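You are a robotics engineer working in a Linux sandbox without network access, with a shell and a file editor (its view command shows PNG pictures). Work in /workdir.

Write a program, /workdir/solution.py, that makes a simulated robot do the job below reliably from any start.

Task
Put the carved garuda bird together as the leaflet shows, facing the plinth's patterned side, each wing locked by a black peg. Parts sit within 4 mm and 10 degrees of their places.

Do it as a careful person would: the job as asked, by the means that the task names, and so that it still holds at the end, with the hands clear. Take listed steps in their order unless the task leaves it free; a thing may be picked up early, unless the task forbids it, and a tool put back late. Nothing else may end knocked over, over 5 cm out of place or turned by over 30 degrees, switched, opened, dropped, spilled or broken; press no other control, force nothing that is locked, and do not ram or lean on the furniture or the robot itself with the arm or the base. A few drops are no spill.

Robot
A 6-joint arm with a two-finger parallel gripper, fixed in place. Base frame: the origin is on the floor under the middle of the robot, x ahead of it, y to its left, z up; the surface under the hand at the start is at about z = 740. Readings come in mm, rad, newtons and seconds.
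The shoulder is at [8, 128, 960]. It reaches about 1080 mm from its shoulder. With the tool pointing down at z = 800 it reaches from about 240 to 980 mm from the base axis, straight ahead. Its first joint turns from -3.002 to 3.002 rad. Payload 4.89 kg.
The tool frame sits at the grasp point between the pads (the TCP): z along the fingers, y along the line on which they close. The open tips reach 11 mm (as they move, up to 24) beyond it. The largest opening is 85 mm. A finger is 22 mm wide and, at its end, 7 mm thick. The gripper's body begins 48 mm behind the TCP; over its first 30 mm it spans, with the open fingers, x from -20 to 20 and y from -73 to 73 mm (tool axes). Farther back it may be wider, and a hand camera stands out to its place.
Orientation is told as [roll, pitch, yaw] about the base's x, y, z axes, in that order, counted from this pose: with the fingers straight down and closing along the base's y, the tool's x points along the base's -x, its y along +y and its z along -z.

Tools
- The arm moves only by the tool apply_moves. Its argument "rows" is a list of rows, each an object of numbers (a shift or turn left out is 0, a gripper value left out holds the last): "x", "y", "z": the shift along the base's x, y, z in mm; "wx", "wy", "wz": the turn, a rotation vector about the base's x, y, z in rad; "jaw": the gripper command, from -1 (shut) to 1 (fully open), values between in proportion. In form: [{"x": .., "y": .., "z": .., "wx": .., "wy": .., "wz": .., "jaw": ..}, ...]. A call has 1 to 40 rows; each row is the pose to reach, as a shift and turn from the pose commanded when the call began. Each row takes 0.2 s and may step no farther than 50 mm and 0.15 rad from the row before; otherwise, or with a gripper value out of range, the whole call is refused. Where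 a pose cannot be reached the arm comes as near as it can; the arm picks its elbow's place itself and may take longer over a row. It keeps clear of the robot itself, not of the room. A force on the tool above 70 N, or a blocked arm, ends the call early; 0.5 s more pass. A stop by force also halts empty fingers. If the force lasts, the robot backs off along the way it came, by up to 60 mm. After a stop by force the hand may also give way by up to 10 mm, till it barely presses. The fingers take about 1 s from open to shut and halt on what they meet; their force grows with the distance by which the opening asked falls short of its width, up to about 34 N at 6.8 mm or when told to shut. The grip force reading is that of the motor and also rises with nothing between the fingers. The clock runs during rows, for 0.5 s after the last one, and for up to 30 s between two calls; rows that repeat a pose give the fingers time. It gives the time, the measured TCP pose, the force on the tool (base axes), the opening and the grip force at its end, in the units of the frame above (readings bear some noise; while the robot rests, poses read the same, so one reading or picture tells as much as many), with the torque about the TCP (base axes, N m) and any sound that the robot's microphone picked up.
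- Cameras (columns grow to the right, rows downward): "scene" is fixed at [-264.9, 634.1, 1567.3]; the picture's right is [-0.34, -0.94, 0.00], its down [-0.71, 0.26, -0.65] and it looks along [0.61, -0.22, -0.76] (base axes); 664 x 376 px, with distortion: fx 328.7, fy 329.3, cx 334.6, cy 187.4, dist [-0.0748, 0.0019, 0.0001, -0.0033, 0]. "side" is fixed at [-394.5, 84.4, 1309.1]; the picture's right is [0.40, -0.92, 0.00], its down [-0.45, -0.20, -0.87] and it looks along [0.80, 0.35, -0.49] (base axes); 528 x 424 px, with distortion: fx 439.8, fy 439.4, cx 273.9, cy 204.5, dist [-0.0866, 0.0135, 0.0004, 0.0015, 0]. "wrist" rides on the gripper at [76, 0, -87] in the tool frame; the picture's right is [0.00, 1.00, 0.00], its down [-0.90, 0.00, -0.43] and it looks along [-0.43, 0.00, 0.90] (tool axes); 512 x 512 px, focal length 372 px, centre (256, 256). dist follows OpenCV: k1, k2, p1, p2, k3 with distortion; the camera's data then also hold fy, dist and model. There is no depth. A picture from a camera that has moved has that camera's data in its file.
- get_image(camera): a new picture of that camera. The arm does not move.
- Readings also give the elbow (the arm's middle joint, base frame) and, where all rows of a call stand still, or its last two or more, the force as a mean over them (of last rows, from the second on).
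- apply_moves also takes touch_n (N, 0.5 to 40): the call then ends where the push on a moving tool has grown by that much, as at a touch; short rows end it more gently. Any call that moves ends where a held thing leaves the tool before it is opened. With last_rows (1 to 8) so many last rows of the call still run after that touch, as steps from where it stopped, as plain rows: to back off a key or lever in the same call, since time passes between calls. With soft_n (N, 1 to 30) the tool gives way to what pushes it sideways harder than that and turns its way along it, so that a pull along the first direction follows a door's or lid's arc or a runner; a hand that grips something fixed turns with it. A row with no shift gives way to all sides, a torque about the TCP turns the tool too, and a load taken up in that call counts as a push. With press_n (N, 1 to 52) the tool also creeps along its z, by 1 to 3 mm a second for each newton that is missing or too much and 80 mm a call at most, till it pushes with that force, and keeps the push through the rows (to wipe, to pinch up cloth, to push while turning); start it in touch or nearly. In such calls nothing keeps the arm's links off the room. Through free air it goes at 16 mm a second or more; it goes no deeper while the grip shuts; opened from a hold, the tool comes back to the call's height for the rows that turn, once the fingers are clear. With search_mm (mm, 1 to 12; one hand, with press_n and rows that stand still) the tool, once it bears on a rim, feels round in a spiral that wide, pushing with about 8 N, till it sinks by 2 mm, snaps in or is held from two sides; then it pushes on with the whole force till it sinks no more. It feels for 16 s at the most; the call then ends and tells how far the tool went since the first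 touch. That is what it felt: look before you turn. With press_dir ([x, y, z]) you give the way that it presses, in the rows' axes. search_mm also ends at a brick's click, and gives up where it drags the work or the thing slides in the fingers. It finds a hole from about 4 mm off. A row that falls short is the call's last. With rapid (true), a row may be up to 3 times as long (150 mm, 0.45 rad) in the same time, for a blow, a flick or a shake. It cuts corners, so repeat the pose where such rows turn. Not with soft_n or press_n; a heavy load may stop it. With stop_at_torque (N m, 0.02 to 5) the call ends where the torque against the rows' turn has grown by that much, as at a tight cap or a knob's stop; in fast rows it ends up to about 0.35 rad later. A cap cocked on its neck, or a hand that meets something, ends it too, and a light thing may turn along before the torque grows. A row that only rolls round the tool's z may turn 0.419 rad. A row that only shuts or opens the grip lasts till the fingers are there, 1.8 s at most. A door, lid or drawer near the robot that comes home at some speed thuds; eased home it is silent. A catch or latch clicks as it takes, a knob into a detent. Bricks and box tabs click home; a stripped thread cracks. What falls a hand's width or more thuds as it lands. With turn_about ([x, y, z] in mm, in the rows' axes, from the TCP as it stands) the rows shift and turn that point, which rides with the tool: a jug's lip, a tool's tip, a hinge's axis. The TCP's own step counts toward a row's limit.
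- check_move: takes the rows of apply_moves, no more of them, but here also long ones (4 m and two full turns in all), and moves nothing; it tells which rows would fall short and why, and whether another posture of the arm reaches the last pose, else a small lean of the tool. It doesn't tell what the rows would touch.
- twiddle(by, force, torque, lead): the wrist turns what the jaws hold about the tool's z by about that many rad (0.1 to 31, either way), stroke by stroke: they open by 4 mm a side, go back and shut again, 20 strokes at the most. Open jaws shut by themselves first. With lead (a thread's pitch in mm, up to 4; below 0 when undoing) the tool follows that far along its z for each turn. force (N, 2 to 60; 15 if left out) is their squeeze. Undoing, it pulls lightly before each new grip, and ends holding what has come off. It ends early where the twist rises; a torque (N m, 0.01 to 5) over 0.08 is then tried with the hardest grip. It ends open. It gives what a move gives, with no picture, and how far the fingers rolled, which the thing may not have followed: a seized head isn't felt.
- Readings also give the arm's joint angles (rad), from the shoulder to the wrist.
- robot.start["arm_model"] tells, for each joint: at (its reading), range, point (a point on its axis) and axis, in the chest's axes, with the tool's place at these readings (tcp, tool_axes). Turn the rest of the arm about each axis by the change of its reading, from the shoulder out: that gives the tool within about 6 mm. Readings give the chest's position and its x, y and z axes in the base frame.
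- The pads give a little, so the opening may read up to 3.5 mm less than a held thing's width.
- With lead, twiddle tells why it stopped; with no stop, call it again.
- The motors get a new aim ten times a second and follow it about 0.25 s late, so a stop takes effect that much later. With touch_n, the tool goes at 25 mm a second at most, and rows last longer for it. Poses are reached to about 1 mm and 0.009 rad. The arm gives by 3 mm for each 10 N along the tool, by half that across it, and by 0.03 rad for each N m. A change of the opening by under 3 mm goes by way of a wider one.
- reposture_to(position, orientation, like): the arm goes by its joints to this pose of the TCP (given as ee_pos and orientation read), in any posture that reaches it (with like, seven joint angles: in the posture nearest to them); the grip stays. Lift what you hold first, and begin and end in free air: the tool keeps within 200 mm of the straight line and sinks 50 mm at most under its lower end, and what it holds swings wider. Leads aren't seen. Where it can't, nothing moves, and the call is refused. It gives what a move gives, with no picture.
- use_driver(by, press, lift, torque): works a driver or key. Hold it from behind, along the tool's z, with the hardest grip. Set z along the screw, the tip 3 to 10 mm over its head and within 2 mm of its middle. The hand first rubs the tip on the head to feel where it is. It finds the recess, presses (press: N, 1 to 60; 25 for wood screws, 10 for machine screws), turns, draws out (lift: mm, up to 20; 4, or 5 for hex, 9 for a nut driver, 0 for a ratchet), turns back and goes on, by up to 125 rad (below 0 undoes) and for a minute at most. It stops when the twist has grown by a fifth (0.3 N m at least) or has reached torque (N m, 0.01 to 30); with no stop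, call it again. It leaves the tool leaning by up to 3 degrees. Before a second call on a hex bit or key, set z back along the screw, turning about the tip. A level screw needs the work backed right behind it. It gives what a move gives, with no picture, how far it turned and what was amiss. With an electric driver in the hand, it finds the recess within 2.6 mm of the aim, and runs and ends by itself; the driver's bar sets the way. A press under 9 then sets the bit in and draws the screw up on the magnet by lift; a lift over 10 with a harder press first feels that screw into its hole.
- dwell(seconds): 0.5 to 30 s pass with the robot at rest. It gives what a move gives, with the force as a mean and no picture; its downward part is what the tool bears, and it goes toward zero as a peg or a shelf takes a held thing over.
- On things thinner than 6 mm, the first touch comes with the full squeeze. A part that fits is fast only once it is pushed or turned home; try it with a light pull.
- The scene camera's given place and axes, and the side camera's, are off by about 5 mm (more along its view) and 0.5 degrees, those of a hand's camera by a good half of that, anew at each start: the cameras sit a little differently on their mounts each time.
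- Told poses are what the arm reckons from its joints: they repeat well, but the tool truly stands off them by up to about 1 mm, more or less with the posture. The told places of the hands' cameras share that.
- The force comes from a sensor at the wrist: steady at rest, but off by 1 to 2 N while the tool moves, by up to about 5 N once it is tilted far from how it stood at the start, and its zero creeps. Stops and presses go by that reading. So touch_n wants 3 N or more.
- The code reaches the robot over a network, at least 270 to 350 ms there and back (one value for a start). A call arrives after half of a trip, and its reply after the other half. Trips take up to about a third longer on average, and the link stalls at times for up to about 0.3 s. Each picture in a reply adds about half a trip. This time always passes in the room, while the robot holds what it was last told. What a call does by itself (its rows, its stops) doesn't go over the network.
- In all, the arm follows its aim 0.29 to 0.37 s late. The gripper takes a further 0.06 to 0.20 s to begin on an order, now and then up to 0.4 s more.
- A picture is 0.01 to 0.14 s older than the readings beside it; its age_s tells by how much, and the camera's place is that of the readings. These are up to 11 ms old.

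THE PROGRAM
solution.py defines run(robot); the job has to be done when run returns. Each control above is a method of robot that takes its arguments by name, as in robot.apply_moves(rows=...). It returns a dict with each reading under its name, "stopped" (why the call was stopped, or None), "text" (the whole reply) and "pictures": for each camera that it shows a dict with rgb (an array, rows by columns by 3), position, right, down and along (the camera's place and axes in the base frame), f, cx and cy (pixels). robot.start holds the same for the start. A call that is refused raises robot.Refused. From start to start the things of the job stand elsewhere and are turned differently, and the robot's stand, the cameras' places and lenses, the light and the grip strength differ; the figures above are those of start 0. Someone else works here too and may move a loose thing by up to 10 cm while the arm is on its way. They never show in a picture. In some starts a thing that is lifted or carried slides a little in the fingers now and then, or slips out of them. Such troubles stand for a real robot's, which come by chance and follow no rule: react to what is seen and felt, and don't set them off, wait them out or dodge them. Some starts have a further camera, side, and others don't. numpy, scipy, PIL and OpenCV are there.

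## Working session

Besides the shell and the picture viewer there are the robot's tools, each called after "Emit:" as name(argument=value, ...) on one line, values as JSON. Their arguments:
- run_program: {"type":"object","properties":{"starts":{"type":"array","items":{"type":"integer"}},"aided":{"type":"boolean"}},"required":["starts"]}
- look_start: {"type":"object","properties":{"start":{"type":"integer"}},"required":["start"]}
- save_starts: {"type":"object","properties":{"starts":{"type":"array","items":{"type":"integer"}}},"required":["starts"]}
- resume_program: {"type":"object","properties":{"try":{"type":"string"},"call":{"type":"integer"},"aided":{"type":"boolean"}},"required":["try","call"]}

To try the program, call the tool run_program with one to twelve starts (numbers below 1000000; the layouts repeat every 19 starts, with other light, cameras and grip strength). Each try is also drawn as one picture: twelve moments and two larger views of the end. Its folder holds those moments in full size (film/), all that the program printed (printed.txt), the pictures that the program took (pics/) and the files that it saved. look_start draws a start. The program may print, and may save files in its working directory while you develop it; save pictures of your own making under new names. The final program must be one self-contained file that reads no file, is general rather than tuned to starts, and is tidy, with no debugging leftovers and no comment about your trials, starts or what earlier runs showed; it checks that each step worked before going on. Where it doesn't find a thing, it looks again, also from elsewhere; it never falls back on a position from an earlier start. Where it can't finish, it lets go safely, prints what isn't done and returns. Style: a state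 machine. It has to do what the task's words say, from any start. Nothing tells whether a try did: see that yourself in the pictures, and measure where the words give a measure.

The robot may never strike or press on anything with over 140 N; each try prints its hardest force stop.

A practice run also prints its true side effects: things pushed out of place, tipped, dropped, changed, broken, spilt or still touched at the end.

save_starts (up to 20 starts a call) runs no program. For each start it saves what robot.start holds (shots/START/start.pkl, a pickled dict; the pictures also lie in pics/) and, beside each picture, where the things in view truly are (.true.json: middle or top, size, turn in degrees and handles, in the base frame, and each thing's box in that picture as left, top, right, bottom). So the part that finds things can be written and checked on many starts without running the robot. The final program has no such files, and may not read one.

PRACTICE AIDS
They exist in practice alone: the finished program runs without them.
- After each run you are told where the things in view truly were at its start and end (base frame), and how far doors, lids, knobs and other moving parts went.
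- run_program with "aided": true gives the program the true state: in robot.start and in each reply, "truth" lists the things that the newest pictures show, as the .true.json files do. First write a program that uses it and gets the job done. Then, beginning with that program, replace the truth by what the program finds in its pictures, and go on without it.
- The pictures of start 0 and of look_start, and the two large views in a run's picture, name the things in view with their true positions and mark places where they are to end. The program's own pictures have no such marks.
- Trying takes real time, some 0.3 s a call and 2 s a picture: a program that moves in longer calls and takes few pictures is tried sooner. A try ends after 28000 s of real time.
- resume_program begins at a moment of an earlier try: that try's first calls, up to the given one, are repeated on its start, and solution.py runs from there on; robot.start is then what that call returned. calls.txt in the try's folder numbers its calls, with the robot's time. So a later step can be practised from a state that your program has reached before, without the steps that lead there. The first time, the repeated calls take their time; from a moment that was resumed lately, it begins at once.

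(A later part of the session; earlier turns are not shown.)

```bash
cd /workdir && ls runs src dev tmp | head -100 && wc -l src/*.py && df -h . | tail -1
```

```text
dev:
base0.py
base1.py
build.sh
cal0.py
cal1.py
e1.py
e2.py
exp6.py
exp7.py
exp8.py
lg
load.py
load0.py
mk16.py
mk24.py
mk29.py
mont.py
names.py
o2.py
oh.py
ov.py
oz.py
pfit.py
pshapes.py
sm
st1.py
sub.py
t1.py
t10.py
t11.py
t12.py
t13.py
t14.py
t15.py
t16.py
t17.py
t18.py
t19.py
t2.py
t20.py
t21.py
t22.py
t23.py
t24
t24.py
t25.py
t26.py
t27.py
t28.py
t29.py
t3.py
t30.py
t31.py
t32.py
t33.py
t34.py
t4.py
t5.py
t6.py
t7.py
t8.py
t9.py
tools.py
tr.py
trace.py
vis0.py

runs:
038_start1026
038_start50
038_start53
038_start55
038_start56
038_start57
038_start58
038_start61
038_start62
038_start64
038_start65
038_start67

src:
a_geometry.py
b_shapes.py
c_parts.py
d_kinematics.py
e_pictures.py
f_finding.py
g_space.py
h_grasps.py
i_arm.py
j_scene.py
k_lookout.py
l_job.py

tmp:
a.py
a.txt
b.py
    92 src/a_geometry.py
   186 src/b_shapes.py
   175 src/c_parts.py
   100 src/d_kinematics.py
   247 src/e_pictures.py
   388 src/f_finding.py
   165 src/g_space.py
   288 src/h_grasps.py
   131 src/i_arm.py
   184 src/j_scene.py
   248 src/k_lookout.py
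   344 src/l_job.py
  2548 total
/dev/vda        252G   14G   68G  17% /
```

```bash
cd /workdir && W=200 dev/lg 038_start50 318 350 "." | head -120
```

```text
 #318 move 1 [0. 0. 0.] j-0.3 tNone -> [697.7, 321.2, 891.3] F[0.8, -0.7, 0.0] w30.7 
 #319 move 29 [ 54.7 -11.6 -29.2] j9.0 tNone -> [752.3, 309.5, 862.4] F[-0.7, 0.1, 0.9] w30.7 
== PICK tail #319 clock 635.0 cpu 96 real 674
 #320 look eye [852. 263. 897.]
 best 0.64 [pick 1] tail [727.4 322.1 807. ] yaw -25.5 tilt 0.0 | err [0.4 0.1 0. ] tyaw -26 ttilt 0
 #321 move 12 [-20. 9.7 -39.1] j9.0 t6 -> [732.6, 319.5, 823.0] F[-0.6, -0.6, 1.0] w30.7 
 #322 move 1 [0. 0. 0.] j-1.0 tNone -> [732.7, 319.3, 823.0] F[-0.6, -0.4, 1.4] w6.7 
 #323 look eye [833. 273. 858.]
== CARRY tail #323 clock 640.9 cpu 97 real 678
 #324 move 6 [ 0. 0. 25.] j9.0 tNone -> [732.8, 319.2, 848.4] F[-0.5, 0.1, 0.1] w6.7 
 #326 move 35 [-220.4 90.3 121.4] j9.0 tNone -> [512.1, 410.0, 969.3] F[0.8, -1.2, 0.1] w6.7 
== INSERT tail #326 clock 652.5 cpu 97 real 685
 #327 look eye [ 402. 428. 1004.]
 held 0.49 0.8s tail [510.8 411.2 958.3] yaw 171.0 tilt 48.1 | err [-7.2 2.2 5.3] tyaw 171 ttilt 0
 best 0.78 [track_bird 1] plinth [511.5 376. 754. ] yaw -9.2 tilt 0.0 | err [-0.5 0. 0. ] tyaw -9 ttilt 0
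 best 0.00 [track_bird 1] leg [526.3 373.6 791.5] yaw -9.2 tilt 0.0 | err [-0.7 0.6 0.5] tyaw -9 ttilt 0
 best 0.66 [track_bird 1] leg [496.7 378.6 791.5] yaw -8.6 tilt 0.2 | err [-0.3 0.6 0.5] tyaw -9 ttilt 0
 best 0.89 [track_bird 1] body [512.6 382.5 845.7] yaw -8.8 tilt 0.0 | err [-0.4 -0.5 -0.3] tyaw -9 ttilt 0
 best 0.68 [track_bird 1] wing [582.3 376.5 886.7] yaw -9.6 tilt 1.0 | err [-3.7 1.5 1.7] tyaw -10 ttilt 3
 best 0.62 [track_bird 1] wing [443.1 400.3 884.6] yaw 169.3 tilt 2.7 | err [ 1.1 1.3 -0.4] tyaw 171 ttilt 3
 best 0.57 [track_bird 1] peg [531.5 384.7 865.3] yaw -8.8 tilt 0.5 | err [-0.5 0.7 0.3] tyaw 13 ttilt 0
 best 0.82 [track_bird 1] peg [495.6 390.1 865.2] yaw -8.8 tilt 0.0 | err [-0.4 0.1 0.2] tyaw 113 ttilt 0
 sight 1.2s out 47.8 gap 61.8 tipoff [47.09 -1.28 61.81] ang 48.1 inhand [-0.13 0.15 -2.81] [ 0. 48.2 0. ]
 plinth [511.5 376. 754. ] yaw -9.2 tilt 0.0 | err [-0.5 0. 0. ] tyaw -9 ttilt 0
 body [512.6 382.5 845.7] yaw -8.8 tilt 0.0 | err [-0.4 -0.5 -0.3] tyaw -9 ttilt 0
 #328 move 7 [ -2.5 -0.3 -26.6] j9.0 t10 -> [509.4, 409.1, 943.2] F[4.1, -3.2, 0.7] w6.7 
 #329 look eye [411. 427. 884.]
 held 0.60 1.0s tail [522. 408. 936.1] yaw 170.6 tilt 49.2 | err [-3. 1. -0.9] tyaw 170 ttilt 48
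 best 0.00 [track_bird 1] plinth [511.5 376. 754. ] yaw -9.2 tilt 0.0 | err [-0.5 0. 0. ] tyaw -9 ttilt 0
 best 0.00 [track_bird 1] leg [526.3 373.6 791.5] yaw -9.2 tilt 0.0 | err [-0.7 0.6 0.5] tyaw -9 ttilt 0
 best 0.00 [track_bird 1] leg [496.7 378.4 791.5] yaw -9.2 tilt 0.0 | err [-0.3 0.4 0.5] tyaw -9 ttilt 0
 best 0.79 [track_bird 1] body [514. 381.9 845.8] yaw -10.2 tilt 0.2 | err [ 1. -1.1 -0.2] tyaw -9 ttilt 0
 best 0.48 [track_bird 1] wing [585.5 375. 883.8] yaw -9.6 tilt 3.7 | err [-0.5 0. -1.2] tyaw -10 ttilt 3
 best 0.55 [track_bird 1] wing [445.4 396.8 886.5] yaw 171.7 tilt 1.1 | err [ 3.4 -2.2 1.5] tyaw 171 ttilt 3
 best 0.71 [track_bird 1] peg [532.9 384.1 865.6] yaw -10.2 tilt 1.1 | err [0.9 0.1 0.6] tyaw 13 ttilt 0
 best 0.71 [track_bird 1] peg [497. 389.8 865.7] yaw -10.2 tilt 0.5 | err [ 1. -0.2 0.7] tyaw 113 ttilt 0
 sight 1.5s out 26.5 gap 40.5 tipoff [-44.47 0.13 40.53] ang 49.3 inhand [ 1.19 0. -2.8 ] [-0. -1. 0.]
 plinth [511.5 376. 754. ] yaw -9.2 tilt 0.0 | err [-0.5 0. 0. ] tyaw -9 ttilt 0
 body [514. 381.9 845.8] yaw -10.2 tilt 0.2 | err [ 1. -1.1 -0.2] tyaw -9 ttilt 0
 #330 move 17 [ 6.7 -1.2 -16.1] j9.0 t5 -> [516.3, 408.6, 944.8] F[0.6, -0.6, 0.6] w6.7 row 11: TOUCH
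 #331 look eye [408. 428. 981.]
 held 0.53 2.1s tail [515.7 409.5 934. ] yaw 170.4 tilt 49.7 | err [-6.3 1.5 5. ] tyaw 170 ttilt 1
 best 0.74 [track_bird 1] plinth [511.4 375.8 754. ] yaw -9.1 tilt 0.0 | err [-0.6 -0.2 0. ] tyaw -9 ttilt 0
 best 0.00 [track_bird 1] leg [526.2 373.4 791.5] yaw -9.1 tilt 0.0 | err [-0.8 0.4 -0.5] tyaw -9 ttilt 0
 best 0.54 [track_bird 1] leg [496.6 378.4 791.5] yaw -8.7 tilt 0.2 | err [-0.4 0.4 -0.5] tyaw -9 ttilt 0
 best 0.85 [track_bird 1] body [513. 382.5 845.8] yaw -8.8 tilt 0.2 | err [-0. -0.5 -0.2] tyaw -10 ttilt 1
 best 0.58 [track_bird 1] wing [582.6 376.8 886.8] yaw -9.8 tilt 1.6 | err [-3.4 0.8 2.8] tyaw -10 ttilt 3
 best 0.43 [track_bird 1] wing [443.4 399.4 885.1] yaw 169.9 tilt 2.3 | err [ 1.4 -0.6 0.1] tyaw 170 ttilt 3
 best 0.58 [track_bird 1] peg [532.1 385. 865.4] yaw -8.8 tilt 1.3 | err [0.1 0. 0.4] tyaw 13 ttilt 1
 best 0.83 [track_bird 1] peg [496.1 390.5 865.3] yaw -8.8 tilt 0.6 | err [ 0.1 -0.5 -0.7] tyaw 113 ttilt 1
 sight 2.5s out 24.7 gap 38.7 tipoff [43.51 -0.72 38.68] ang 49.7 inhand [-0.91 0.3 -2.5 ] [ 0. 48.8 0. ]
 plinth [511.4 375.8 754. ] yaw -9.1 tilt 0.0 | err [-0.6 -0.2 0. ] tyaw -9 ttilt 0
 body [513. 382.5 845.8] yaw -8.8 tilt 0.2 | err [-0. -0.5 -0.2] tyaw -10 ttilt 1
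 #332 move 2 [-0. -0.4 4.1] j9.0 t10 -> [516.0, 407.5, 949.1] F[0.8, -1.2, -1.0] w6.7 
 #333 look eye [408. 427. 986.]
 held 0.26 0.5s tail [515.4 408.5 933.3] yaw 170.5 tilt 46.7 | err [-5.6 1.5 0.3] tyaw 170 ttilt 2
 best 0.78 [track_bird 1] plinth [511.4 375.8 754. ] yaw -9.1 tilt 0.0 | err [-0.6 -0.2 0. ] tyaw -9 ttilt 0
 best 0.00 [track_bird 1] leg [526.2 373.4 791.5] yaw -9.1 tilt 0.0 | err [-0.8 0.4 0.5] tyaw -10 ttilt 0
 best 0.60 [track_bird 1] leg [496.6 378.4 791.5] yaw -9.6 tilt 0.2 | err [-0.4 0.4 0.5] tyaw -9 ttilt 0
 best 0.88 [track_bird 1] body [512.6 382. 845.7] yaw -9.2 tilt 0.0 | err [-0.4 -1. -0.3] tyaw -10 ttilt 0
 best 0.58 [track_bird 1] wing [582.1 375.5 886.9] yaw -10.1 tilt 0.8 | err [-3.9 1.5 1.9] tyaw -10 ttilt 3
 best 0.50 [track_bird 1] wing [443.2 399.4 884.9] yaw 169.4 tilt 2.4 | err [ 1.2 -0.6 -0.1] tyaw 170 ttilt 3
 best 0.62 [track_bird 1] peg [531.6 384.1 865.4] yaw -9.2 tilt 0.8 | err [-0.4 0.1 0.4] tyaw 12 ttilt 0
 best 0.83 [track_bird 1] peg [495.6 389.8 865.2] yaw -9.2 tilt 0.1 | err [-0.4 -0.2 0.2] tyaw 112 ttilt 0
 sight 0.9s out 22.3 gap 36.3 tipoff [41.59 -0.16 36.27] ang 46.7 inhand [1.4 0.08 0.94] [ 0. 45.4 0. ]
 plinth [511.4 375.8 754. ] yaw -9.1 tilt 0.0 | err [-0.6 -0.2 0. ] tyaw -9 ttilt 0
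 body [512.6 382. 845.7] yaw -9.2 tilt 0.0 | err [-0.4 -1. -0.3] tyaw -10 ttilt 0
 #334 move 16 [ -9.7 1.9 -25.1] j9.0 t5 -> [506.8, 409.5, 923.6] F[4.4, -3.1, 0.7] w6.7 
 #335 look eye [406. 427. 870.]
 held 0.54 1.0s tail [519.9 408.4 908.4] yaw 171.0 tilt 11.1 | err [-2.1 1.4 -8.6] tyaw 171 ttilt 45
 best 0.00 [track_bird 1] plinth [511.4 375.8 754. ] yaw -9.1 tilt 0.0 | err [-0.6 -0.2 0. ] tyaw -9 ttilt 0
 best 0.00 [track_bird 1] leg [526.2 373.4 791.5] yaw -9.1 tilt 0.0 | err [-0.8 0.4 -0.5] tyaw -10 ttilt 1
 best 0.00 [track_bird 1] leg [496.6 378.2 791.5] yaw -9.1 tilt 0.0 | err [-0.4 0.2 0.5] tyaw -8 ttilt 0
 best 0.74 [track_bird 1] body [512.1 382.7 845.8] yaw -8.9 tilt 0.2 | err [ 0.1 -1.3 -1.2] tyaw -8 ttilt 2
 best 0.40 [track_bird 1] wing [582.5 378. 886. ] yaw -7.9 tilt 1.4 | err [-0.5 -0. -2. ] tyaw -8 ttilt 1
 best 0.53 [track_bird 1] wing [442.9 396.3 886.7] yaw 172.7 tilt 0.8 | err [ 3.9 -1.7 3.7] tyaw 172 ttilt 5
 best 0.46 [track_bird 1] peg [530.8 385.4 865.4] yaw -8.9 tilt 0.9 | err [ 0.8 0.4 -1.6] tyaw 14 ttilt 2
 best 0.71 [track_bird 1] peg [494.8 390.2 865.9] yaw -8.9 tilt 0.7 | err [0.8 0.2 0.9] tyaw 114 ttilt 2
 sight 1.7s out -19.4 gap -5.4 tipoff [ 7.14 0.9 -5.4 ] ang 11.0 inhand [4.48 0.08 5.51] [ 0. 56.2 0. ]
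 plinth [511.4 375.8 754. ] yaw -9.1 tilt 0.0 | err [-0.6 -0.2 0. ] tyaw -9 ttilt 0
 body [512.1 382.7 845.8] yaw -8.9 tilt 0.2 | err [ 0.1 -1.3 -1.2] tyaw -8 ttilt 2
 #336 move 6 [ 0. 0. 22.] j9.0 t10 -> [506.9, 409.9, 945.8] F[3.5, -2.8, 0.2] w6.7 
 #337 look eye [405. 427. 892.]
 held 0.78 0.3s tail [519.7 408.6 930.7] yaw 171.0 tilt 10.5 | err [-2.3 1.6 -8.3] tyaw 171 ttilt 45
 best 0.00 [track_bird 1] plinth [511.4 375.8 754. ] yaw -9.1 tilt 0.0 | err [-0.6 -0.2 0. ] tyaw -9 ttilt 0
 best 0.00 [track_bird 1] leg [526.2 373.4 791.5] yaw -9.1 tilt 0.0 | err [ 0.2 0.4 -0.5] tyaw -10 ttilt 0
 best 0.00 [track_bird 1] leg [496.6 378.2 791.5] yaw -9.1 tilt 0.0 | err [-0.4 0.2 0.5] tyaw -8 ttilt 0
 best 0.80 [track_bird 1] body [513.2 381.9 845.7] yaw -9.4 tilt 0.3 | err [ 0.2 -1.1 -0.3] tyaw -8 ttilt 0
 best 0.51 [track_bird 1] wing [585. 376.7 883.5] yaw -8.3 tilt 3.8 | err [-1. -0.3 -1.5] tyaw -8 ttilt 3
 best 0.49 [track_bird 1] wing [444.6 395.1 886.8] yaw 172.9 tilt 1.6 | err [ 3.6 -2.9 1.8] tyaw 172 ttilt 3
 best 0.76 [track_bird 1] peg [532.1 384.6 865.4] yaw -9.4 tilt 1.4 | err [ 0.1 -0.4 0.4] tyaw 14 ttilt 0
 best 0.77 [track_bird 1] peg [496. 389.5 865.4] yaw -9.4 tilt 0.7 | err [ 1. -0.5 0.4] tyaw 114 ttilt 0
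 sight 0.8s out 3.0 gap 17.0 tipoff [ 8.1 0. 16.96] ang 10.4 inhand [4.55 0.15 5.48] [ 0. 55.6 0. ]
 plinth [511.4 375.8 754. ] yaw -9.1 tilt 0.0 | err [-0.6 -0.2 0. ] tyaw -9 ttilt 0
 body [513.2 381.9 845.7] yaw -9.4 tilt 0.3 | err [ 0.2 -1.1 -0.3] tyaw -8 ttilt 0
 #338 move 12 [ -2.8 0.4 -20.7] j9.0 t5 -> [506.8, 408.6, 948.2] F[5.0, -3.5, 1.1] w6.7 row 12: the arm was blocked (forearm on something outside); the commanded pose is now the measured one the forea
 #339 look eye [417. 426. 877.]
 held 0.36 0.7s tail [522.4 406.9 935.6] yaw 170.4 tilt 0.9 | err [-0.6 0.9 -8.4] tyaw 169 ttilt 55
 best 0.00 [track_bird 1] plinth [511.4 375.8 754. ] yaw -9.1 tilt 0.0 | err [-0.6 -0.2 0. ] tyaw -9 ttilt 0
 best 0.00 [track_bird 1] leg [526.2 373.4 791.5] yaw -9.1 tilt 0.0 | err [ 0.2 1.4 -0.5] tyaw -9 ttilt 2
 best 0.00 [track_bird 1] leg [496.6 378.2 791.5] yaw -9.1 tilt 0.0 | err [-0.4 0.2 0.5] tyaw -9 ttilt 1
 best 0.59 [track_bird 1] body [512. 379. 845.7] yaw -9.8 tilt 0.2 | err [ 1. -0. -2.3] tyaw -14 ttilt 5
 best 0.17 [track_bird 1] wing [579.6 367.8 888.2] yaw -13.1 tilt 2.9 | err [-1.4 5.8 -0.8] tyaw -14 ttilt 5
 best 0.34 [track_bird 1] wing [443.5 394. 887. ] yaw 170.7 tilt 1.7 | err [ 4.5 -4. 4. ] tyaw 166 ttilt 7
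 best 0.09 [track_bird 1] peg [530.5 380.8 865.2] yaw -9.8 tilt 0.2 | err [ 1.5 3.8 -2.8] tyaw 8 ttilt 5
 best 0.38 [track_bird 1] peg [494.9 386.5 865.4] yaw -9.8 tilt 1.0 | err [ 1.9 0.5 -1.6] tyaw 108 ttilt 5
 sight 1.1s out 6.8 gap 20.8 tipoff [-4.76 -3.15 20.8 ] ang 1.0 inhand [4.55 0.15 5.48] [ 0. 55.6 0. ]
 plinth [511.4 375.8 754. ] yaw -9.1 tilt 0.0 | err [-0.6 -0.2 0. ] tyaw -9 ttilt 0
 body [512. 379. 845.7] yaw -9.8 tilt 0.2 | err [ 1. -0. -2.3] tyaw -14 ttilt 5
 #340 move 1 [-2.9 1.5 -1.1] j9.0 t10 -> [504.2, 410.1, 947.1] F[5.5, -3.5, 1.0] w6.7 hardest press of base, trunk or arm so far:78 N stops so far:1
 #341 look eye [414. 425. 875.]
 held 0.18 2.2s tail [519.4 408.5 934.4] yaw 170.8 tilt 0.2 | err [-0.6 0.5 -8.6] tyaw 171 ttilt 55
INSERT: the tail has slid too far in the fingers
== RECOVER tail #341 clock 684.5 cpu 109 real 744
 #342 move 5 [-4.1 -2.8 19.3] j9.0 tNone -> [499.9, 407.3, 966.1] F[5.2, -3.4, 0.5] w6.7 hardest press of base, trunk or arm so far:78 N stops so far:1
== CARRY tail #342 clock 689.3 cpu 109 real 748
 #343 move 6 [ 0. 0. 25.] j9.0 tNone -> [500.2, 407.2, 991.4] F[6.9, -0.3, -0.3] w6.7 the forearm leant on something, up to 5 N: hardest press of base, trunk or arm so far:78 N stops so far:1
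CARRY: there is no way to carry the tail
== RECOVER tail #343 clock 691.5 cpu 109 real 751
== CARRY tail #343 clock 691.5 cpu 109 real 751
```

```bash
cd /workdir && cat src/l_job.py
```

```text
# ----------------------------------------------------------------------------
# The job, as a state machine. Each state's method returns the next state.
# ----------------------------------------------------------------------------

State = enum.Enum('State', 'SURVEY CHOOSE SEARCH LOCATE APPROACH SHOVE PICK CARRY INSERT '
                           'PRESS SET_DOWN RELEASE CHECK RECOVER FINISH GIVE_UP DONE')
HOVER = 6.0
LEAST_MATCH = 0.2
MOST_SETBACKS = 16

# A fit or a plan that has no solution sets the job back just as a mishap does.
SETBACKS = (Mishap, ArithmeticError, LookupError, ValueError)

# Where to aim in turn: aside and up for a wing, which binds if low but not if a little high;
# for the other parts, steps along and across the camera's line of sight, and twists.
WING_NUDGES = ((0, 1), (0, 3), (0, -1), (1, 1.5), (-1, 1.5), (0, 5), (0, -3))
NUDGES = ((0, 0, 0), (0, 0, 0), (1.3, 0, 0), (-1.3, 0, 0), (0, 0, 7), (0, 0, -7),
          (2.8, 0, 0), (-2.8, 0, 0), (0, 1.3, 0), (0, -1.3, 0))


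class Job:
    def __init__(self, robot):
        self.arm = Arm(robot)
        self.scene = Scene(self.arm.tool)
        self.lookout = Lookout(self.arm, self.scene)
        self.part, self.places, self.plan, self.offset = None, [], None, None
        self.fewest_undone, self.setbacks, self.in_doubt = len(PLACES), 0, False

    def step(self, state):
        if self.setbacks >= MOST_SETBACKS:
            state = State.GIVE_UP
        try:
            return getattr(self, state.name.lower())()
        except SETBACKS as mishap:
            print(f'{state.name}: {mishap}')
            if isinstance(mishap, Dropped):
                self.scene.lost.append(self.arm.let_go())
            self.setbacks += 1
            return State.RECOVER

    def undone(self):
        return [place for place in PLACES.values() if not self.scene.is_home(place)]

    def survey(self):
        """Find everything on the table, and measure the camera against the plinth."""
        scene, lookout = self.scene, self.lookout
        views = lookout.survey()
        scene.loose.clear()
        scene.discover(['plinth'], views)
        if not scene.bird:
            raise Mishap('the plinth is not to be seen')
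        lookout.calibrate(views)
        scene.discover(FURNITURE + PARTS, views)
        plinth = scene.bird['plinth']
        close = lookout.views_of(plinth.centre, 250, (45, 85, 45, 65, 45), scene.things(plinth), apart=65)
        if lookout.calibrate(close, views) < GOOD_LIKENESS:
            scene.bird.clear()
            raise Mishap('the plinth is not where it was')
        lookout.review(views + close)
        scene.discover(FURNITURE + PARTS, views + close)
        return State.CHOOSE

    def choose(self):
        """Take up the first step of the leaflet that is not done."""
        scene, undone = self.scene, self.undone()
        if len(undone) < self.fewest_undone:
            self.fewest_undone, self.setbacks = len(undone), 0
        if not undone:
            return State.FINISH
        self.plan, self.places = None, [place for place in undone if place.kind == undone[0].kind]
        for place in self.places:
            if place.name in scene.bird:
                self.setbacks += 1
                # A peg that stays far out stands on its wing's tenon.
                if place.kind == 'peg' and scene.gap(place) > 14 and self.setbacks % 2:
                    place = PLACES[place.name.replace('peg', 'wing')]
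                self.part, self.places = scene.bird[place.name], [place]
                return State.APPROACH
        parts = [thing for thing in scene.loose if thing.kind == undone[0].kind]
        if scene.lost or not parts:
            return State.SEARCH
        self.part = max(parts, key=lambda part: tilt_of(part.pose))
        return State.LOCATE

    def search(self):
        """Look where things were lost; failing that, everywhere, and behind the large things."""
        scene, kind = self.scene, self.places[0].kind
        if scene.lost and self.setbacks % 4 < 3:
            thing = scene.lost.pop()
            if thing.kind in scene.missing(FURNITURE + PARTS):
                self.lookout.search_near(thing.centre, (70, 50, 50))
            return State.CHOOSE
        scene.lost.clear()
        scene.discover(FURNITURE + PARTS, self.lookout.survey())
        for thing in scene.things():
            if thing.kind in FURNITURE and kind in scene.missing(PARTS):
                self.lookout.search_near(thing.centre, (35, 35, 35, 35))
        if not any(thing.kind == kind for thing in scene.loose):
            scene.loose = [thing for thing in scene.loose if thing.kind != 'stray']
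            self.setbacks += 3
            raise Mishap(f'no {kind} is to be seen')
        return State.CHOOSE

    def locate(self):
        self.lookout.locate(self.part)
        return State.APPROACH

    def plans(self):
        """Plans for the part, straight to its place or by way of the table, the safest first."""
        scene, part = self.scene, self.part
        goals = {place: same_poses(part.kind, scene.goal(place)) for place in self.places}
        if part in scene.loose:
            return routes(part, goals, scene.space(part), scene.free_spots(part))
        goals = {place: [nearest_same(part.kind, goals[place][0], part.pose)] for place in goals}
        return routes(part, goals, scene.space(part), [])

    def approach(self):
        """Choose a grasp, and bring the open hand up to it."""
        part = self.part
        for plan in self.plans():
            grasp = plan.grasp
            tool = grasp.on(part)
            load = [hand_at(np.eye(4), grasp.width), part.at(inverse(grasp.frame))]
            onward = self.scene.space(part).ways(shift(z=grasp.lift) @ tool,
                                                 plan.halt() @ grasp.frame, load, 30)
            if any(onward) and self.arm.travel(tool @ shift(z=-APPROACH), self.scene.space(), grasp.opening):
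                self.plan = plan
                part.tried.append(grasp)
                return State.PICK
        if part not in self.scene.loose:
            raise Mishap(f'the {part.kind} is out of reach')
        return State.SHOVE

    def shove(self):
        """Push a part that cannot be gripped where it lies toward more room."""
        arm, scene, part = self.arm, self.scene, self.part
        for start, end in itertools.islice(shoves(part, scene.space(part), scene.handiness), 40):
            if arm.travel(start @ shift(z=-APPROACH), scene.space(), 2):
                if arm.feel(start, 4, 6):
                    arm.feel(end, 3, 5)
                arm.feel(arm.aim @ shift(z=-APPROACH), 5, 10)
                part.pose = shift(*(end - start)[:3, 3] * 0.7) @ part.pose
                self.setbacks += 1
                return State.LOCATE
        if self.setbacks % 4 == 3:
            # What stays out of reach may only look like the part, so another one is looked for.
            scene.remove(part)
            scene.loose.append(Thing('stray', part.pose, part.shape))
        raise Mishap(f'the {part.kind} is out of reach')

    def pick(self):
        """Make sure that the part is still there, grip it, and see how it sits in the fingers."""
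        arm, scene, part, grasp = self.arm, self.scene, self.part, self.plan.grasp
        fitted, merit = best_fit([nudged(part, 0.7, 1)], scene.backdrops([arm.look()], part))
        if merit < SEATED_LIKENESS:
            raise Mishap(f'the {part.kind} has been moved')
        part.pose = fitted.pose
        tool = grasp.on(part)
        if not arm.feel(tool, 4, 6):
            if length((arm.tool - tool)[:3, 3]) > 3:
                raise Mishap(f'something is in the way to the {part.kind}')
            arm.go(shift(z=0.5) @ arm.aim)
        arm.grip(0)
        if abs(arm.opening - grasp.width) > 4:
            arm.grip(grasp.opening)
            raise Mishap(f'the fingers missed the {part.kind}')
        scene.remove(part)
        part.pose = tool @ inverse(grasp.frame)
        self.lookout.note_held(part, grasp)
        self.offset = self.offsets()[0]
        return State.PRESS if self.plan.place and self.is_entered() else State.CARRY

    def tool_at(self, gap):
        """The tool's pose with which the held part is so far short of its place."""
        return self.plan.place.drawn_out(self.plan.goal, gap) @ self.offset @ inverse(self.arm.held.pose)

    def misfit(self):
        return self.plan.place.misfit(self.arm.tool @ self.arm.held.pose, self.plan.goal)

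    def is_entered(self):
        gap, beside, angle = self.misfit()
        taper = 8 if self.part.kind == 'wing' else 5
        return -8 < gap < self.plan.place.depth - taper and beside < 7 and angle < 14 * DEG

    def carry(self):
        """Lift the part, and bring it before its place or over its spot on the table."""
        arm, plan = self.arm, self.plan
        arm.go(shift(z=plan.grasp.lift) @ arm.aim, 6)
        if not arm.travel(plan.halt() @ inverse(arm.held.pose), self.scene.space()):
            raise Mishap(f'there is no way to carry the {self.part.kind}')
        return State.INSERT if plan.place else State.SET_DOWN

    def sight(self, touching=False):
        """Look at the held part and the bird, and put the goal right."""
        arm, plan = self.arm, self.plan
        view = arm.look(touching)
        if arm.held.track(self.scene.backdrops([view])[0], touching) < LEAST_MATCH and not touching:
            raise Mishap(f'the {self.part.kind} has slid too far in the fingers')
        anchors = ('plinth', plan.place.parent)
        if not any(in_sight(self.scene.bird[name], Canvas(view, []), 0.15) for name in anchors):
            return
        sways = np.outer((3, 6, 9), plan.goal[:3, :3] @ plan.place.way)
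        merits = self.lookout.track_bird([view], [arm.held.at(view.tool @ arm.held.pose)],
                                         sways if touching and self.part.kind == 'wing' else ())
        if max(merits[name] for name in anchors) < SEATED_LIKENESS:
            raise Mishap('the bird is not where it was')
        plan.goal = nearest_same(self.part.kind, self.scene.goal(plan.place), plan.goal)

    def offsets(self):
        """The aims to try, in the goal's frame."""
        if self.part.kind == 'wing':
            return [shift(0, aside, up) for aside, up in WING_NUDGES]
        along = -unit((inverse(self.plan.goal) @ self.arm.aim @ CAMERA_MOUNT)[:3, 3] * (1, 1, 0))
        return [upright(ahead * along + aside * np.cross(EZ, along), twist * DEG)
                for ahead, aside, twist in NUDGES if not twist or self.part.kind in TWISTING]

    def insert(self):
        """Line the part up by sight and push it in gently; if it meets the rim, aim anew."""
        arm, place = self.arm, self.plan.place
        # A wing goes half way at first: if it binds, the bird sways but the plinth stays put.
        end = place.depth / 2 if place.kind == 'wing' else self.plan.short - 2
        self.sight()
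        hover = self.tool_at(place.depth + HOVER)
        for self.offset in self.offsets():
            arm.feel(hover, 4, 10)
            self.sight()
            hover, mouth = (self.tool_at(place.depth + out) for out in (HOVER, 3))
            arm.follow(line(arm.aim, mouth, 5) + line(mouth, self.tool_at(end), 2), touch=5)
            self.sight(touching=True)
            if self.is_entered():
                return State.PRESS
        raise Mishap(f'the {place.name} does not go in')

    def press(self):
        """Push a part that has entered its place the rest of the way."""
        arm, plan = self.arm, self.plan
        if self.part.kind == 'wing':
            level = self.tool_at(self.misfit()[0])
            arm.follow(line(arm.aim, level, 2) + line(level, self.tool_at(-3), 2), touch=8)
            self.sight(touching=True)
            return State.RELEASE
        way = plan.goal[:3, :3] @ plan.place.way
        for force in (6, 9, 12):
            gap = self.misfit()[0] - plan.short
            if gap > force / 6 and self.is_entered():
                ahead = gap + force / 3 - (arm.aim - arm.tool)[:3, 3] @ way
                arm.feel(shift(*way * ahead) @ arm.aim, 1.5, force)
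                self.sight(touching=True)
        return State.RELEASE

    def set_down(self):
        """Lower the part till it stands."""
        arm, plan = self.arm, self.plan
        arm.held.track(self.scene.backdrops([arm.look()])[0])
        tool = plan.goal @ inverse(arm.held.pose)
        if arm.feel(shift(z=16) @ tool, 3, 6):
            arm.feel(shift(z=-4) @ tool, 1.2, 3)
        return State.RELEASE

    def release(self):
        """Open the fingers and draw them back."""
        arm, plan = self.arm, self.plan
        self.part.pose = arm.let_go().pose
        if plan.place:
            self.scene.add(plan.place, self.part)
        else:
            self.scene.loose.append(self.part)
            self.setbacks += 1
        arm.grip(plan.opening)
        arm.go(arm.aim @ shift(z=-APPROACH), 6)
        return State.CHECK if plan.place or self.in_doubt else State.LOCATE

    def check(self):
        """See where the bird stands, and whether the part sits in its place."""
        place, plinth = self.plan.place or self.places[0], self.scene.bird['plinth']
        target = apply(inverse(plinth.pose), self.scene.ideal(place.name)[:3, 3]) + (place.depth + 8) * EZ
        self.lookout.check_bird(np.minimum(target, 160), place.name)
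        self.in_doubt = False
        return State.CHOOSE

    def refuges(self):
        """Plans to put the held part back where it was, or to lay it down at a free spot."""
        part, grasp, space = self.part, self.plan.grasp, self.scene.space()
        goals = [on_table(part.kind, shift(*spot - part.centre) @ part.pose)
                 for spot in self.scene.free_spots(part)]
        return [Plan(grasp, part.pose, grasp.opening),
                *[Plan(grasp, goal, grasp.width + 10) for goal in goals
                  if above_table(goal @ grasp.frame, grasp.width) > 0
                  and room_to_open(part.at(goal), grasp, space, (10,))]]

    def recover(self):
        """Get clear after a mishap; a part that is still held goes back to where it was."""
        arm, scene, plan = self.arm, self.scene, self.plan
        if arm.held:
            if plan.place and self.is_entered():
                return State.RELEASE
            if plan.place and self.misfit()[1] < 10:
                arm.go(self.tool_at(plan.place.depth + STAND_OFF), 6)
            refuges, self.in_doubt = self.refuges(), True
            self.plan = refuges[0 if plan.place else self.setbacks % len(refuges)]
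            return State.CARRY
        if scene.table:
            arm.feel(scene.space().retreat(arm.aim), 5, 15)
        if not scene.bird:
            return State.SURVEY
        if plan and plan.place and length((arm.tool - plan.goal)[:2, 3]) < 200:
            if plan.place.name not in scene.bird:
                scene.add(plan.place, self.part.at(plan.place.drawn_out(plan.goal, 5)))
            return State.CHECK
        return State.CHOOSE

    def finish(self):
        """Check every part once more, and take the hand away."""
        self.lookout.check_bird((0, 0, 140))
        if self.undone():
            self.setbacks += 1
            return State.CHOOSE
        self.arm.travel(shift(z=80) @ self.arm.aim, self.scene.space())
        print('The bird is put together.')
        return State.DONE

    def give_up(self):
        """Lay down what is held, get clear, and say what is left."""
        arm, scene = self.arm, self.scene
        try:
            if arm.held:
                spot = scene.free_spots(self.part)[0]
                arm.travel(shift(*(spot - arm.aim[:3, 3])[:2]) @ arm.aim, scene.space())
                arm.feel(shift(z=TABLE_Z - arm.aim[2, 3]) @ arm.aim, 3, 5)
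            arm.held = None
            arm.grip(min(WIDE_OPEN, arm.opening + 20))
            arm.feel(shift(z=80) @ arm.aim, 5, 15)
        except SETBACKS as mishap:
            print(f'GIVE_UP: {mishap}')
        print('Not done:', ', '.join(place.name for place in self.undone()) or 'the last check')
        return State.DONE


def run(robot):
    job, state = Job(robot), State.SURVEY
    while state is not State.DONE:
        state = job.step(state)
```

```bash
cd /workdir && cat src/k_lookout.py
```

```text
# ----------------------------------------------------------------------------
# Looking: the pictures that keep the scene true.
# ----------------------------------------------------------------------------

SURVEY_HEIGHT = TABLE_Z + 350

# How far each part may sit off its seat through the play in its joint, in mm and degrees.
PLAY = collections.defaultdict(lambda: ((0.25, 0.25, 0.2), (1.5, 1.5, 3)),
                               leg=((0.25, 0.25, 0.2), (0.5, 0.5, 3)),
                               body=((1.5, 1.5, 0.2), (0.5, 0.5, 2)),
                               wing=((0.7, 0.3, 0.3), (2, 2, 2)),
                               peg=((0.2, 0.2, 0.3), (0.7, 0.7, 0.1)))


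def true_mount(plinth, backdrops):
    """Where the camera sits on the hand, judged by views of the plinth from all sides."""
    guess = Guess(plinth, (10, 10, 0.3), (0.1, 0.1, 5))
    spread = np.r_[guess.spread, 4, 4, 4, 0.01, 0.01, 0.01]
    change = np.zeros(12)
    for reach in (16, 10, 6, 4, 3, 2):
        thing, rates, measures = guess.moved(change[:6]), [], []
        for backdrop in backdrops(CAMERA_MOUNT @ shift(*change[6:9]) @ turn(change[9:])):
            view, outline = backdrop.view, Outline(thing, backdrop, 5.0)
            rates.append(np.c_[outline.rates(thing.centre),
                               -outline.rates(view.eye) @ np.kron(np.eye(2), view.pose[:3, :3])])
            measures.append(evidence(outline, reach))
        change += robust_step(np.vstack(rates), *np.hstack(measures), reach / 3, change, spread)
    return CAMERA_MOUNT @ shift(*change[6:9]) @ turn(change[9:]), guess.moved(change[:6])


def hidden(point, eye, things):
    ray = point + unit(eye - point) * np.arange(9, length(eye - point), 2.0)[:, None]
    return any(thing.distance(ray, 1) < 0 for thing in things)


def in_sight(thing, backdrop, share=0.6):
    return backdrop.shows(backdrop.view.local(thing.cloud))[1].mean() > share


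def nudged(thing, mm, degrees):
    """The guess that a thing rests as it did, but shifted and turned a little."""
    if thing.kind in FURNITURE:
        return standing(thing, mm, degrees)
    return Guess(thing, (mm, mm, mm / 8), (degrees / 8, degrees / 8, degrees))


def swayed(guess, shifts):
    """A guess, and the same shifted by each of some vectors."""
    mm, degrees = guess.spread[:3], guess.spread[3:] / DEG
    return [guess] + [Guess(guess.thing.at(shift(*vector) @ guess.thing.pose), mm, degrees,
                            shift(*vector) @ guess.frame) for vector in shifts]


class Lookout:
    """Takes pictures with the hand's camera, and keeps the scene true to them."""

    def __init__(self, arm, scene):
        self.arm, self.scene = arm, scene
        self.chart = TableMap()

    def view_of(self, target, distance, elevation, space, screens=(), sides=(), apart=55):
        """A view of a point, from the nearest side that is well apart from some other sides."""
        options = []
        for azimuth, steeper, farther in itertools.product(np.arange(0, 360, 15) * DEG,
                                                           (0, 12, 25), (1, 1.3, 1.8)):
            tool = vantage(target, distance * farther, azimuth, (elevation + steeper) * DEG)
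            if joints_for(tool) is not None:
                crowding = sum(max(0, apart - abs(wrap(azimuth - side)) / DEG) for side in sides)
                options.append((effort(self.arm.aim, tool) + steeper / 8 + 6 * farther + crowding / 6,
                                tool))
        clear = (tool for _, tool in sorted(options, key=lambda option: option[0])
                 if space.reaches(tool)
                 and space.passes([tool], [hand_at(np.eye(4), WIDE_OPEN)], 20, space.floor)
                 and not hidden(target, apply(tool, CAMERA_MOUNT[:3, 3]), screens))
        for tool in itertools.islice(clear, 0, 16, 2):
            if self.arm.travel(tool, space, WIDE_OPEN):
                return self.arm.look()
        return None

    def views_of(self, target, distance, elevations, screens=(), shunned=(), apart=55):
        space, views = self.scene.space(), []
        for elevation in elevations:
            sides = [*shunned, *[np.arctan2(*view.pose[1::-1, 0]) - np.pi / 2 for view in views]]
            view = self.view_of(target, distance, elevation, space, screens, sides, apart)
            views += [view] if view else []
        if not views and not screens:
            raise Mishap('there is no room to look from')
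        return views or self.views_of(target, distance, elevations, (), shunned, apart)

    def glimpse(self):
        """A view from high up; the hand turns on the spot till some of the table is in it."""
        arm = self.arm
        arm.follow(arm.eased(ascent(arm.aim, SURVEY_HEIGHT, 40)))
        above, view = arm.aim, arm.look()
        for yaw in (80, -80):
            if view.share_of(BLUE) < 0.06:
                arm.go(above @ turn(yaw * DEG * EZ))
                view = arm.look()
        return view

    def survey(self):
        """Views of the whole table from above everything that stands on it."""
        views, view, seen = [], self.glimpse(), 0
        while view and len(views) < 20:
            views.append(view)
            seen = seen + self.chart.add(view)
            self.scene.table = self.chart.table()
            space = Space(self.scene.open_floor(), [], SURVEY_HEIGHT - 65)
            spots = [spot for spot in self.chart.wanted_spots(seen, view.eye)
                     if all(unit(other.local(spot))[2] < 0.95 for other in views)]
            fresh = (self.view_of(spot, 450, 80, space) for spot in spots[:40:2])
            view = next(filter(None, fresh), None)
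        return views

    def calibrate(self, views, others=()):
        """Measure the camera's place on the hand, and put the views right; gives the likeness."""
        def backdrops(mount):
            for view in (*views, *others):
                view.pose = view.tool @ mount
            return self.scene.backdrops(showing_plinth, plinth)

        plinth = self.scene.bird['plinth']
        showing_plinth = [view for view in views if view.index(view.project(plinth.centre))]
        self.arm.mount, fitted = true_mount(plinth, backdrops)
        corrected = backdrops(self.arm.mount)
        self.scene.bird['plinth'] = best_look_alike(fitted, corrected)
        return likeness(self.scene.bird['plinth'], corrected)

    def review(self, views, *but):
        """Fit the loose things that are in sight anew, and note those that have gone."""
        scene = self.scene
        for thing in [thing for thing in scene.loose if thing not in but]:
            near = [view for view in views if view.index(view.project(thing.centre))
                    and length(view.eye - thing.centre) < 520]
            backdrops = [backdrop for backdrop in scene.backdrops(near[-4:], thing)
                         if in_sight(thing, backdrop)]
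            if backdrops:
                fitted, merit = best_fit([nudged(thing, 4, 6)], backdrops)
                if merit > LEAST_LIKENESS:
                    thing.pose = fitted.pose
                elif merit < GONE_LIKENESS:
                    scene.lose(thing)

    def locate(self, part):
        """Measure a loose part from close by."""
        scene = self.scene
        views = self.views_of(part.centre, 140 + part.shape.radius, (38, 60, 38), scene.things(part))
        self.review(views, part)
        backdrops = scene.backdrops(views, part)
        hints = [hint for hint in scene.in_slots(part.kind, part) if length(hint.centre - part.centre) < 20]
        fits = [best_look_alike(thing, backdrops)
                for thing in (part, rough_poses(part.kind, backdrops, part.centre)[0], *hints)]
        merits = [likeness(thing, backdrops) for thing in fits]
        if max(merits) < LEAST_LIKENESS:
            scene.lose(part)
            raise Mishap(f'the {part.kind} is not where it was')
        part.pose = fits[np.argmax(merits)].pose

    def search_near(self, point, elevations):
        """Look round a point of the table for whatever is missing."""
        views = self.views_of(np.r_[point[:2], TABLE_Z + 10], 330, elevations, apart=80)
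        self.review(views)
        self.find_fitted(views)
        self.scene.discover(FURNITURE + PARTS, views, point, 260)

    def find_fitted(self, views):
        """See whether parts that are missing sit in their places after all."""
        scene = self.scene
        for name, place in PLACES.items():
            if name not in scene.bird and place.parent in scene.bird and place.kind in scene.missing(PARTS):
                seated, merit = self.find_seated(place, views)
                if merit > LEAST_LIKENESS:
                    scene.add(place, seated)

    def find_bird(self):
        """Find the plinth anew, with all that stands on it."""
        scene, centre = self.scene, self.scene.bird['plinth'].centre
        views = self.views_of(centre, 400, (75, 55, 55))
        plinth = search('plinth', scene.backdrops(views, *scene.bird.values()), scene.places(centre))
        if not plinth:
            raise Mishap('the plinth is not to be seen')
        scene.move('plinth', plinth)

    def check_bird(self, target, fresh=None):
        """Measure how a freshly fitted part sits, and note which of the others have gone."""
        scene = self.scene
        for _ in range(2):
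            frame = scene.bird['plinth'].pose
            screens = [thing for name, thing in scene.bird.items()
                       if thing.kind in ('wing', 'tail') and name != fresh]
            views = self.views_of(apply(frame, target), 200, (33, 42), screens,
                                  yaw_of(frame) + np.array([0, np.pi]))
            merits = self.track_bird(views)
            if merits['plinth'] > LEAST_LIKENESS:
                break
            self.find_bird()
        else:
            raise Mishap('the plinth is not where it was')
        for name, place in PLACES.items():
            thing = scene.bird.get(name)
            if not thing or (name != fresh and merits[name] > GONE_LIKENESS):
                continue
            if any(in_sight(thing, backdrop, 0.2) for backdrop in scene.backdrops(views, thing)):
                scene.bird[name], merit = self.find_seated(place, views)
                if merit < SEATED_LIKENESS:
                    scene.take_off(name)
        self.review(views)

    def track_bird(self, views, also=(), sways=()):
        """Fit the plinth, then each part within the play of its joint; gives their likenesses."""
        scene, merits = self.scene, {}
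        for name in scene.bird:
            thing = scene.bird[name]
            if name == 'plinth':
                guess = standing(thing, 3, 2)
            else:
                place = PLACES[name]
                seat = scene.seat(place, 0 if scene.is_home(place) else scene.gap(place))
                guess = Guess(thing.at(seat), *PLAY[thing.kind], seat)
            fitted, merits[name] = best_fit(swayed(guess, sways if name in ('plinth', 'body') else ()),
                                            scene.backdrops(views, thing, also=also))
            scene.move(name, fitted if merits[name] > GONE_LIKENESS else guess.thing)
        return merits

    def find_seated(self, place, views):
        """The part in a place, however far in it is, and its likeness."""
        mm, degrees = PLAY[place.kind]
        seats = [self.scene.seat(place, gap) for gap in np.arange(0, place.depth, 4)]
        backdrops = self.scene.backdrops(views, self.scene.bird.get(place.name))
        seated, merit = best_fit([Guess(Thing(place.kind, seat), mm + 3 * np.abs(place.way),
                                        np.multiply(degrees, 2), seat) for seat in seats], backdrops)
        if SEATED_LIKENESS < merit < SURE_LIKENESS:
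            # A part that only lies on its place can look much like one that is in it.
            for start in (seated, rough_poses(place.kind, backdrops, seated.centre)[0]):
                lying = best_look_alike(start, backdrops)
                if (self.scene.misfit(place, lying)[2] > 15 * DEG
                        and likeness(lying, backdrops) > merit + 0.08):
                    return lying, 0.0
        return seated, merit

    def note_held(self, part, grasp):
        """See how a part sits in the fingers that have just shut on it."""
        backdrops = self.scene.backdrops([self.arm.look(touching=True)])
        pinch = pose(backdrops[0].view.tool[:3, :3], apply(part.pose, grasp.point))
        part = fit(Guess(part, (0.5, 0.7, 0.1), (0.3, 0.1, 2), pinch), backdrops)
        self.arm.held = HeldPart(part, grasp.point, backdrops[0])
```

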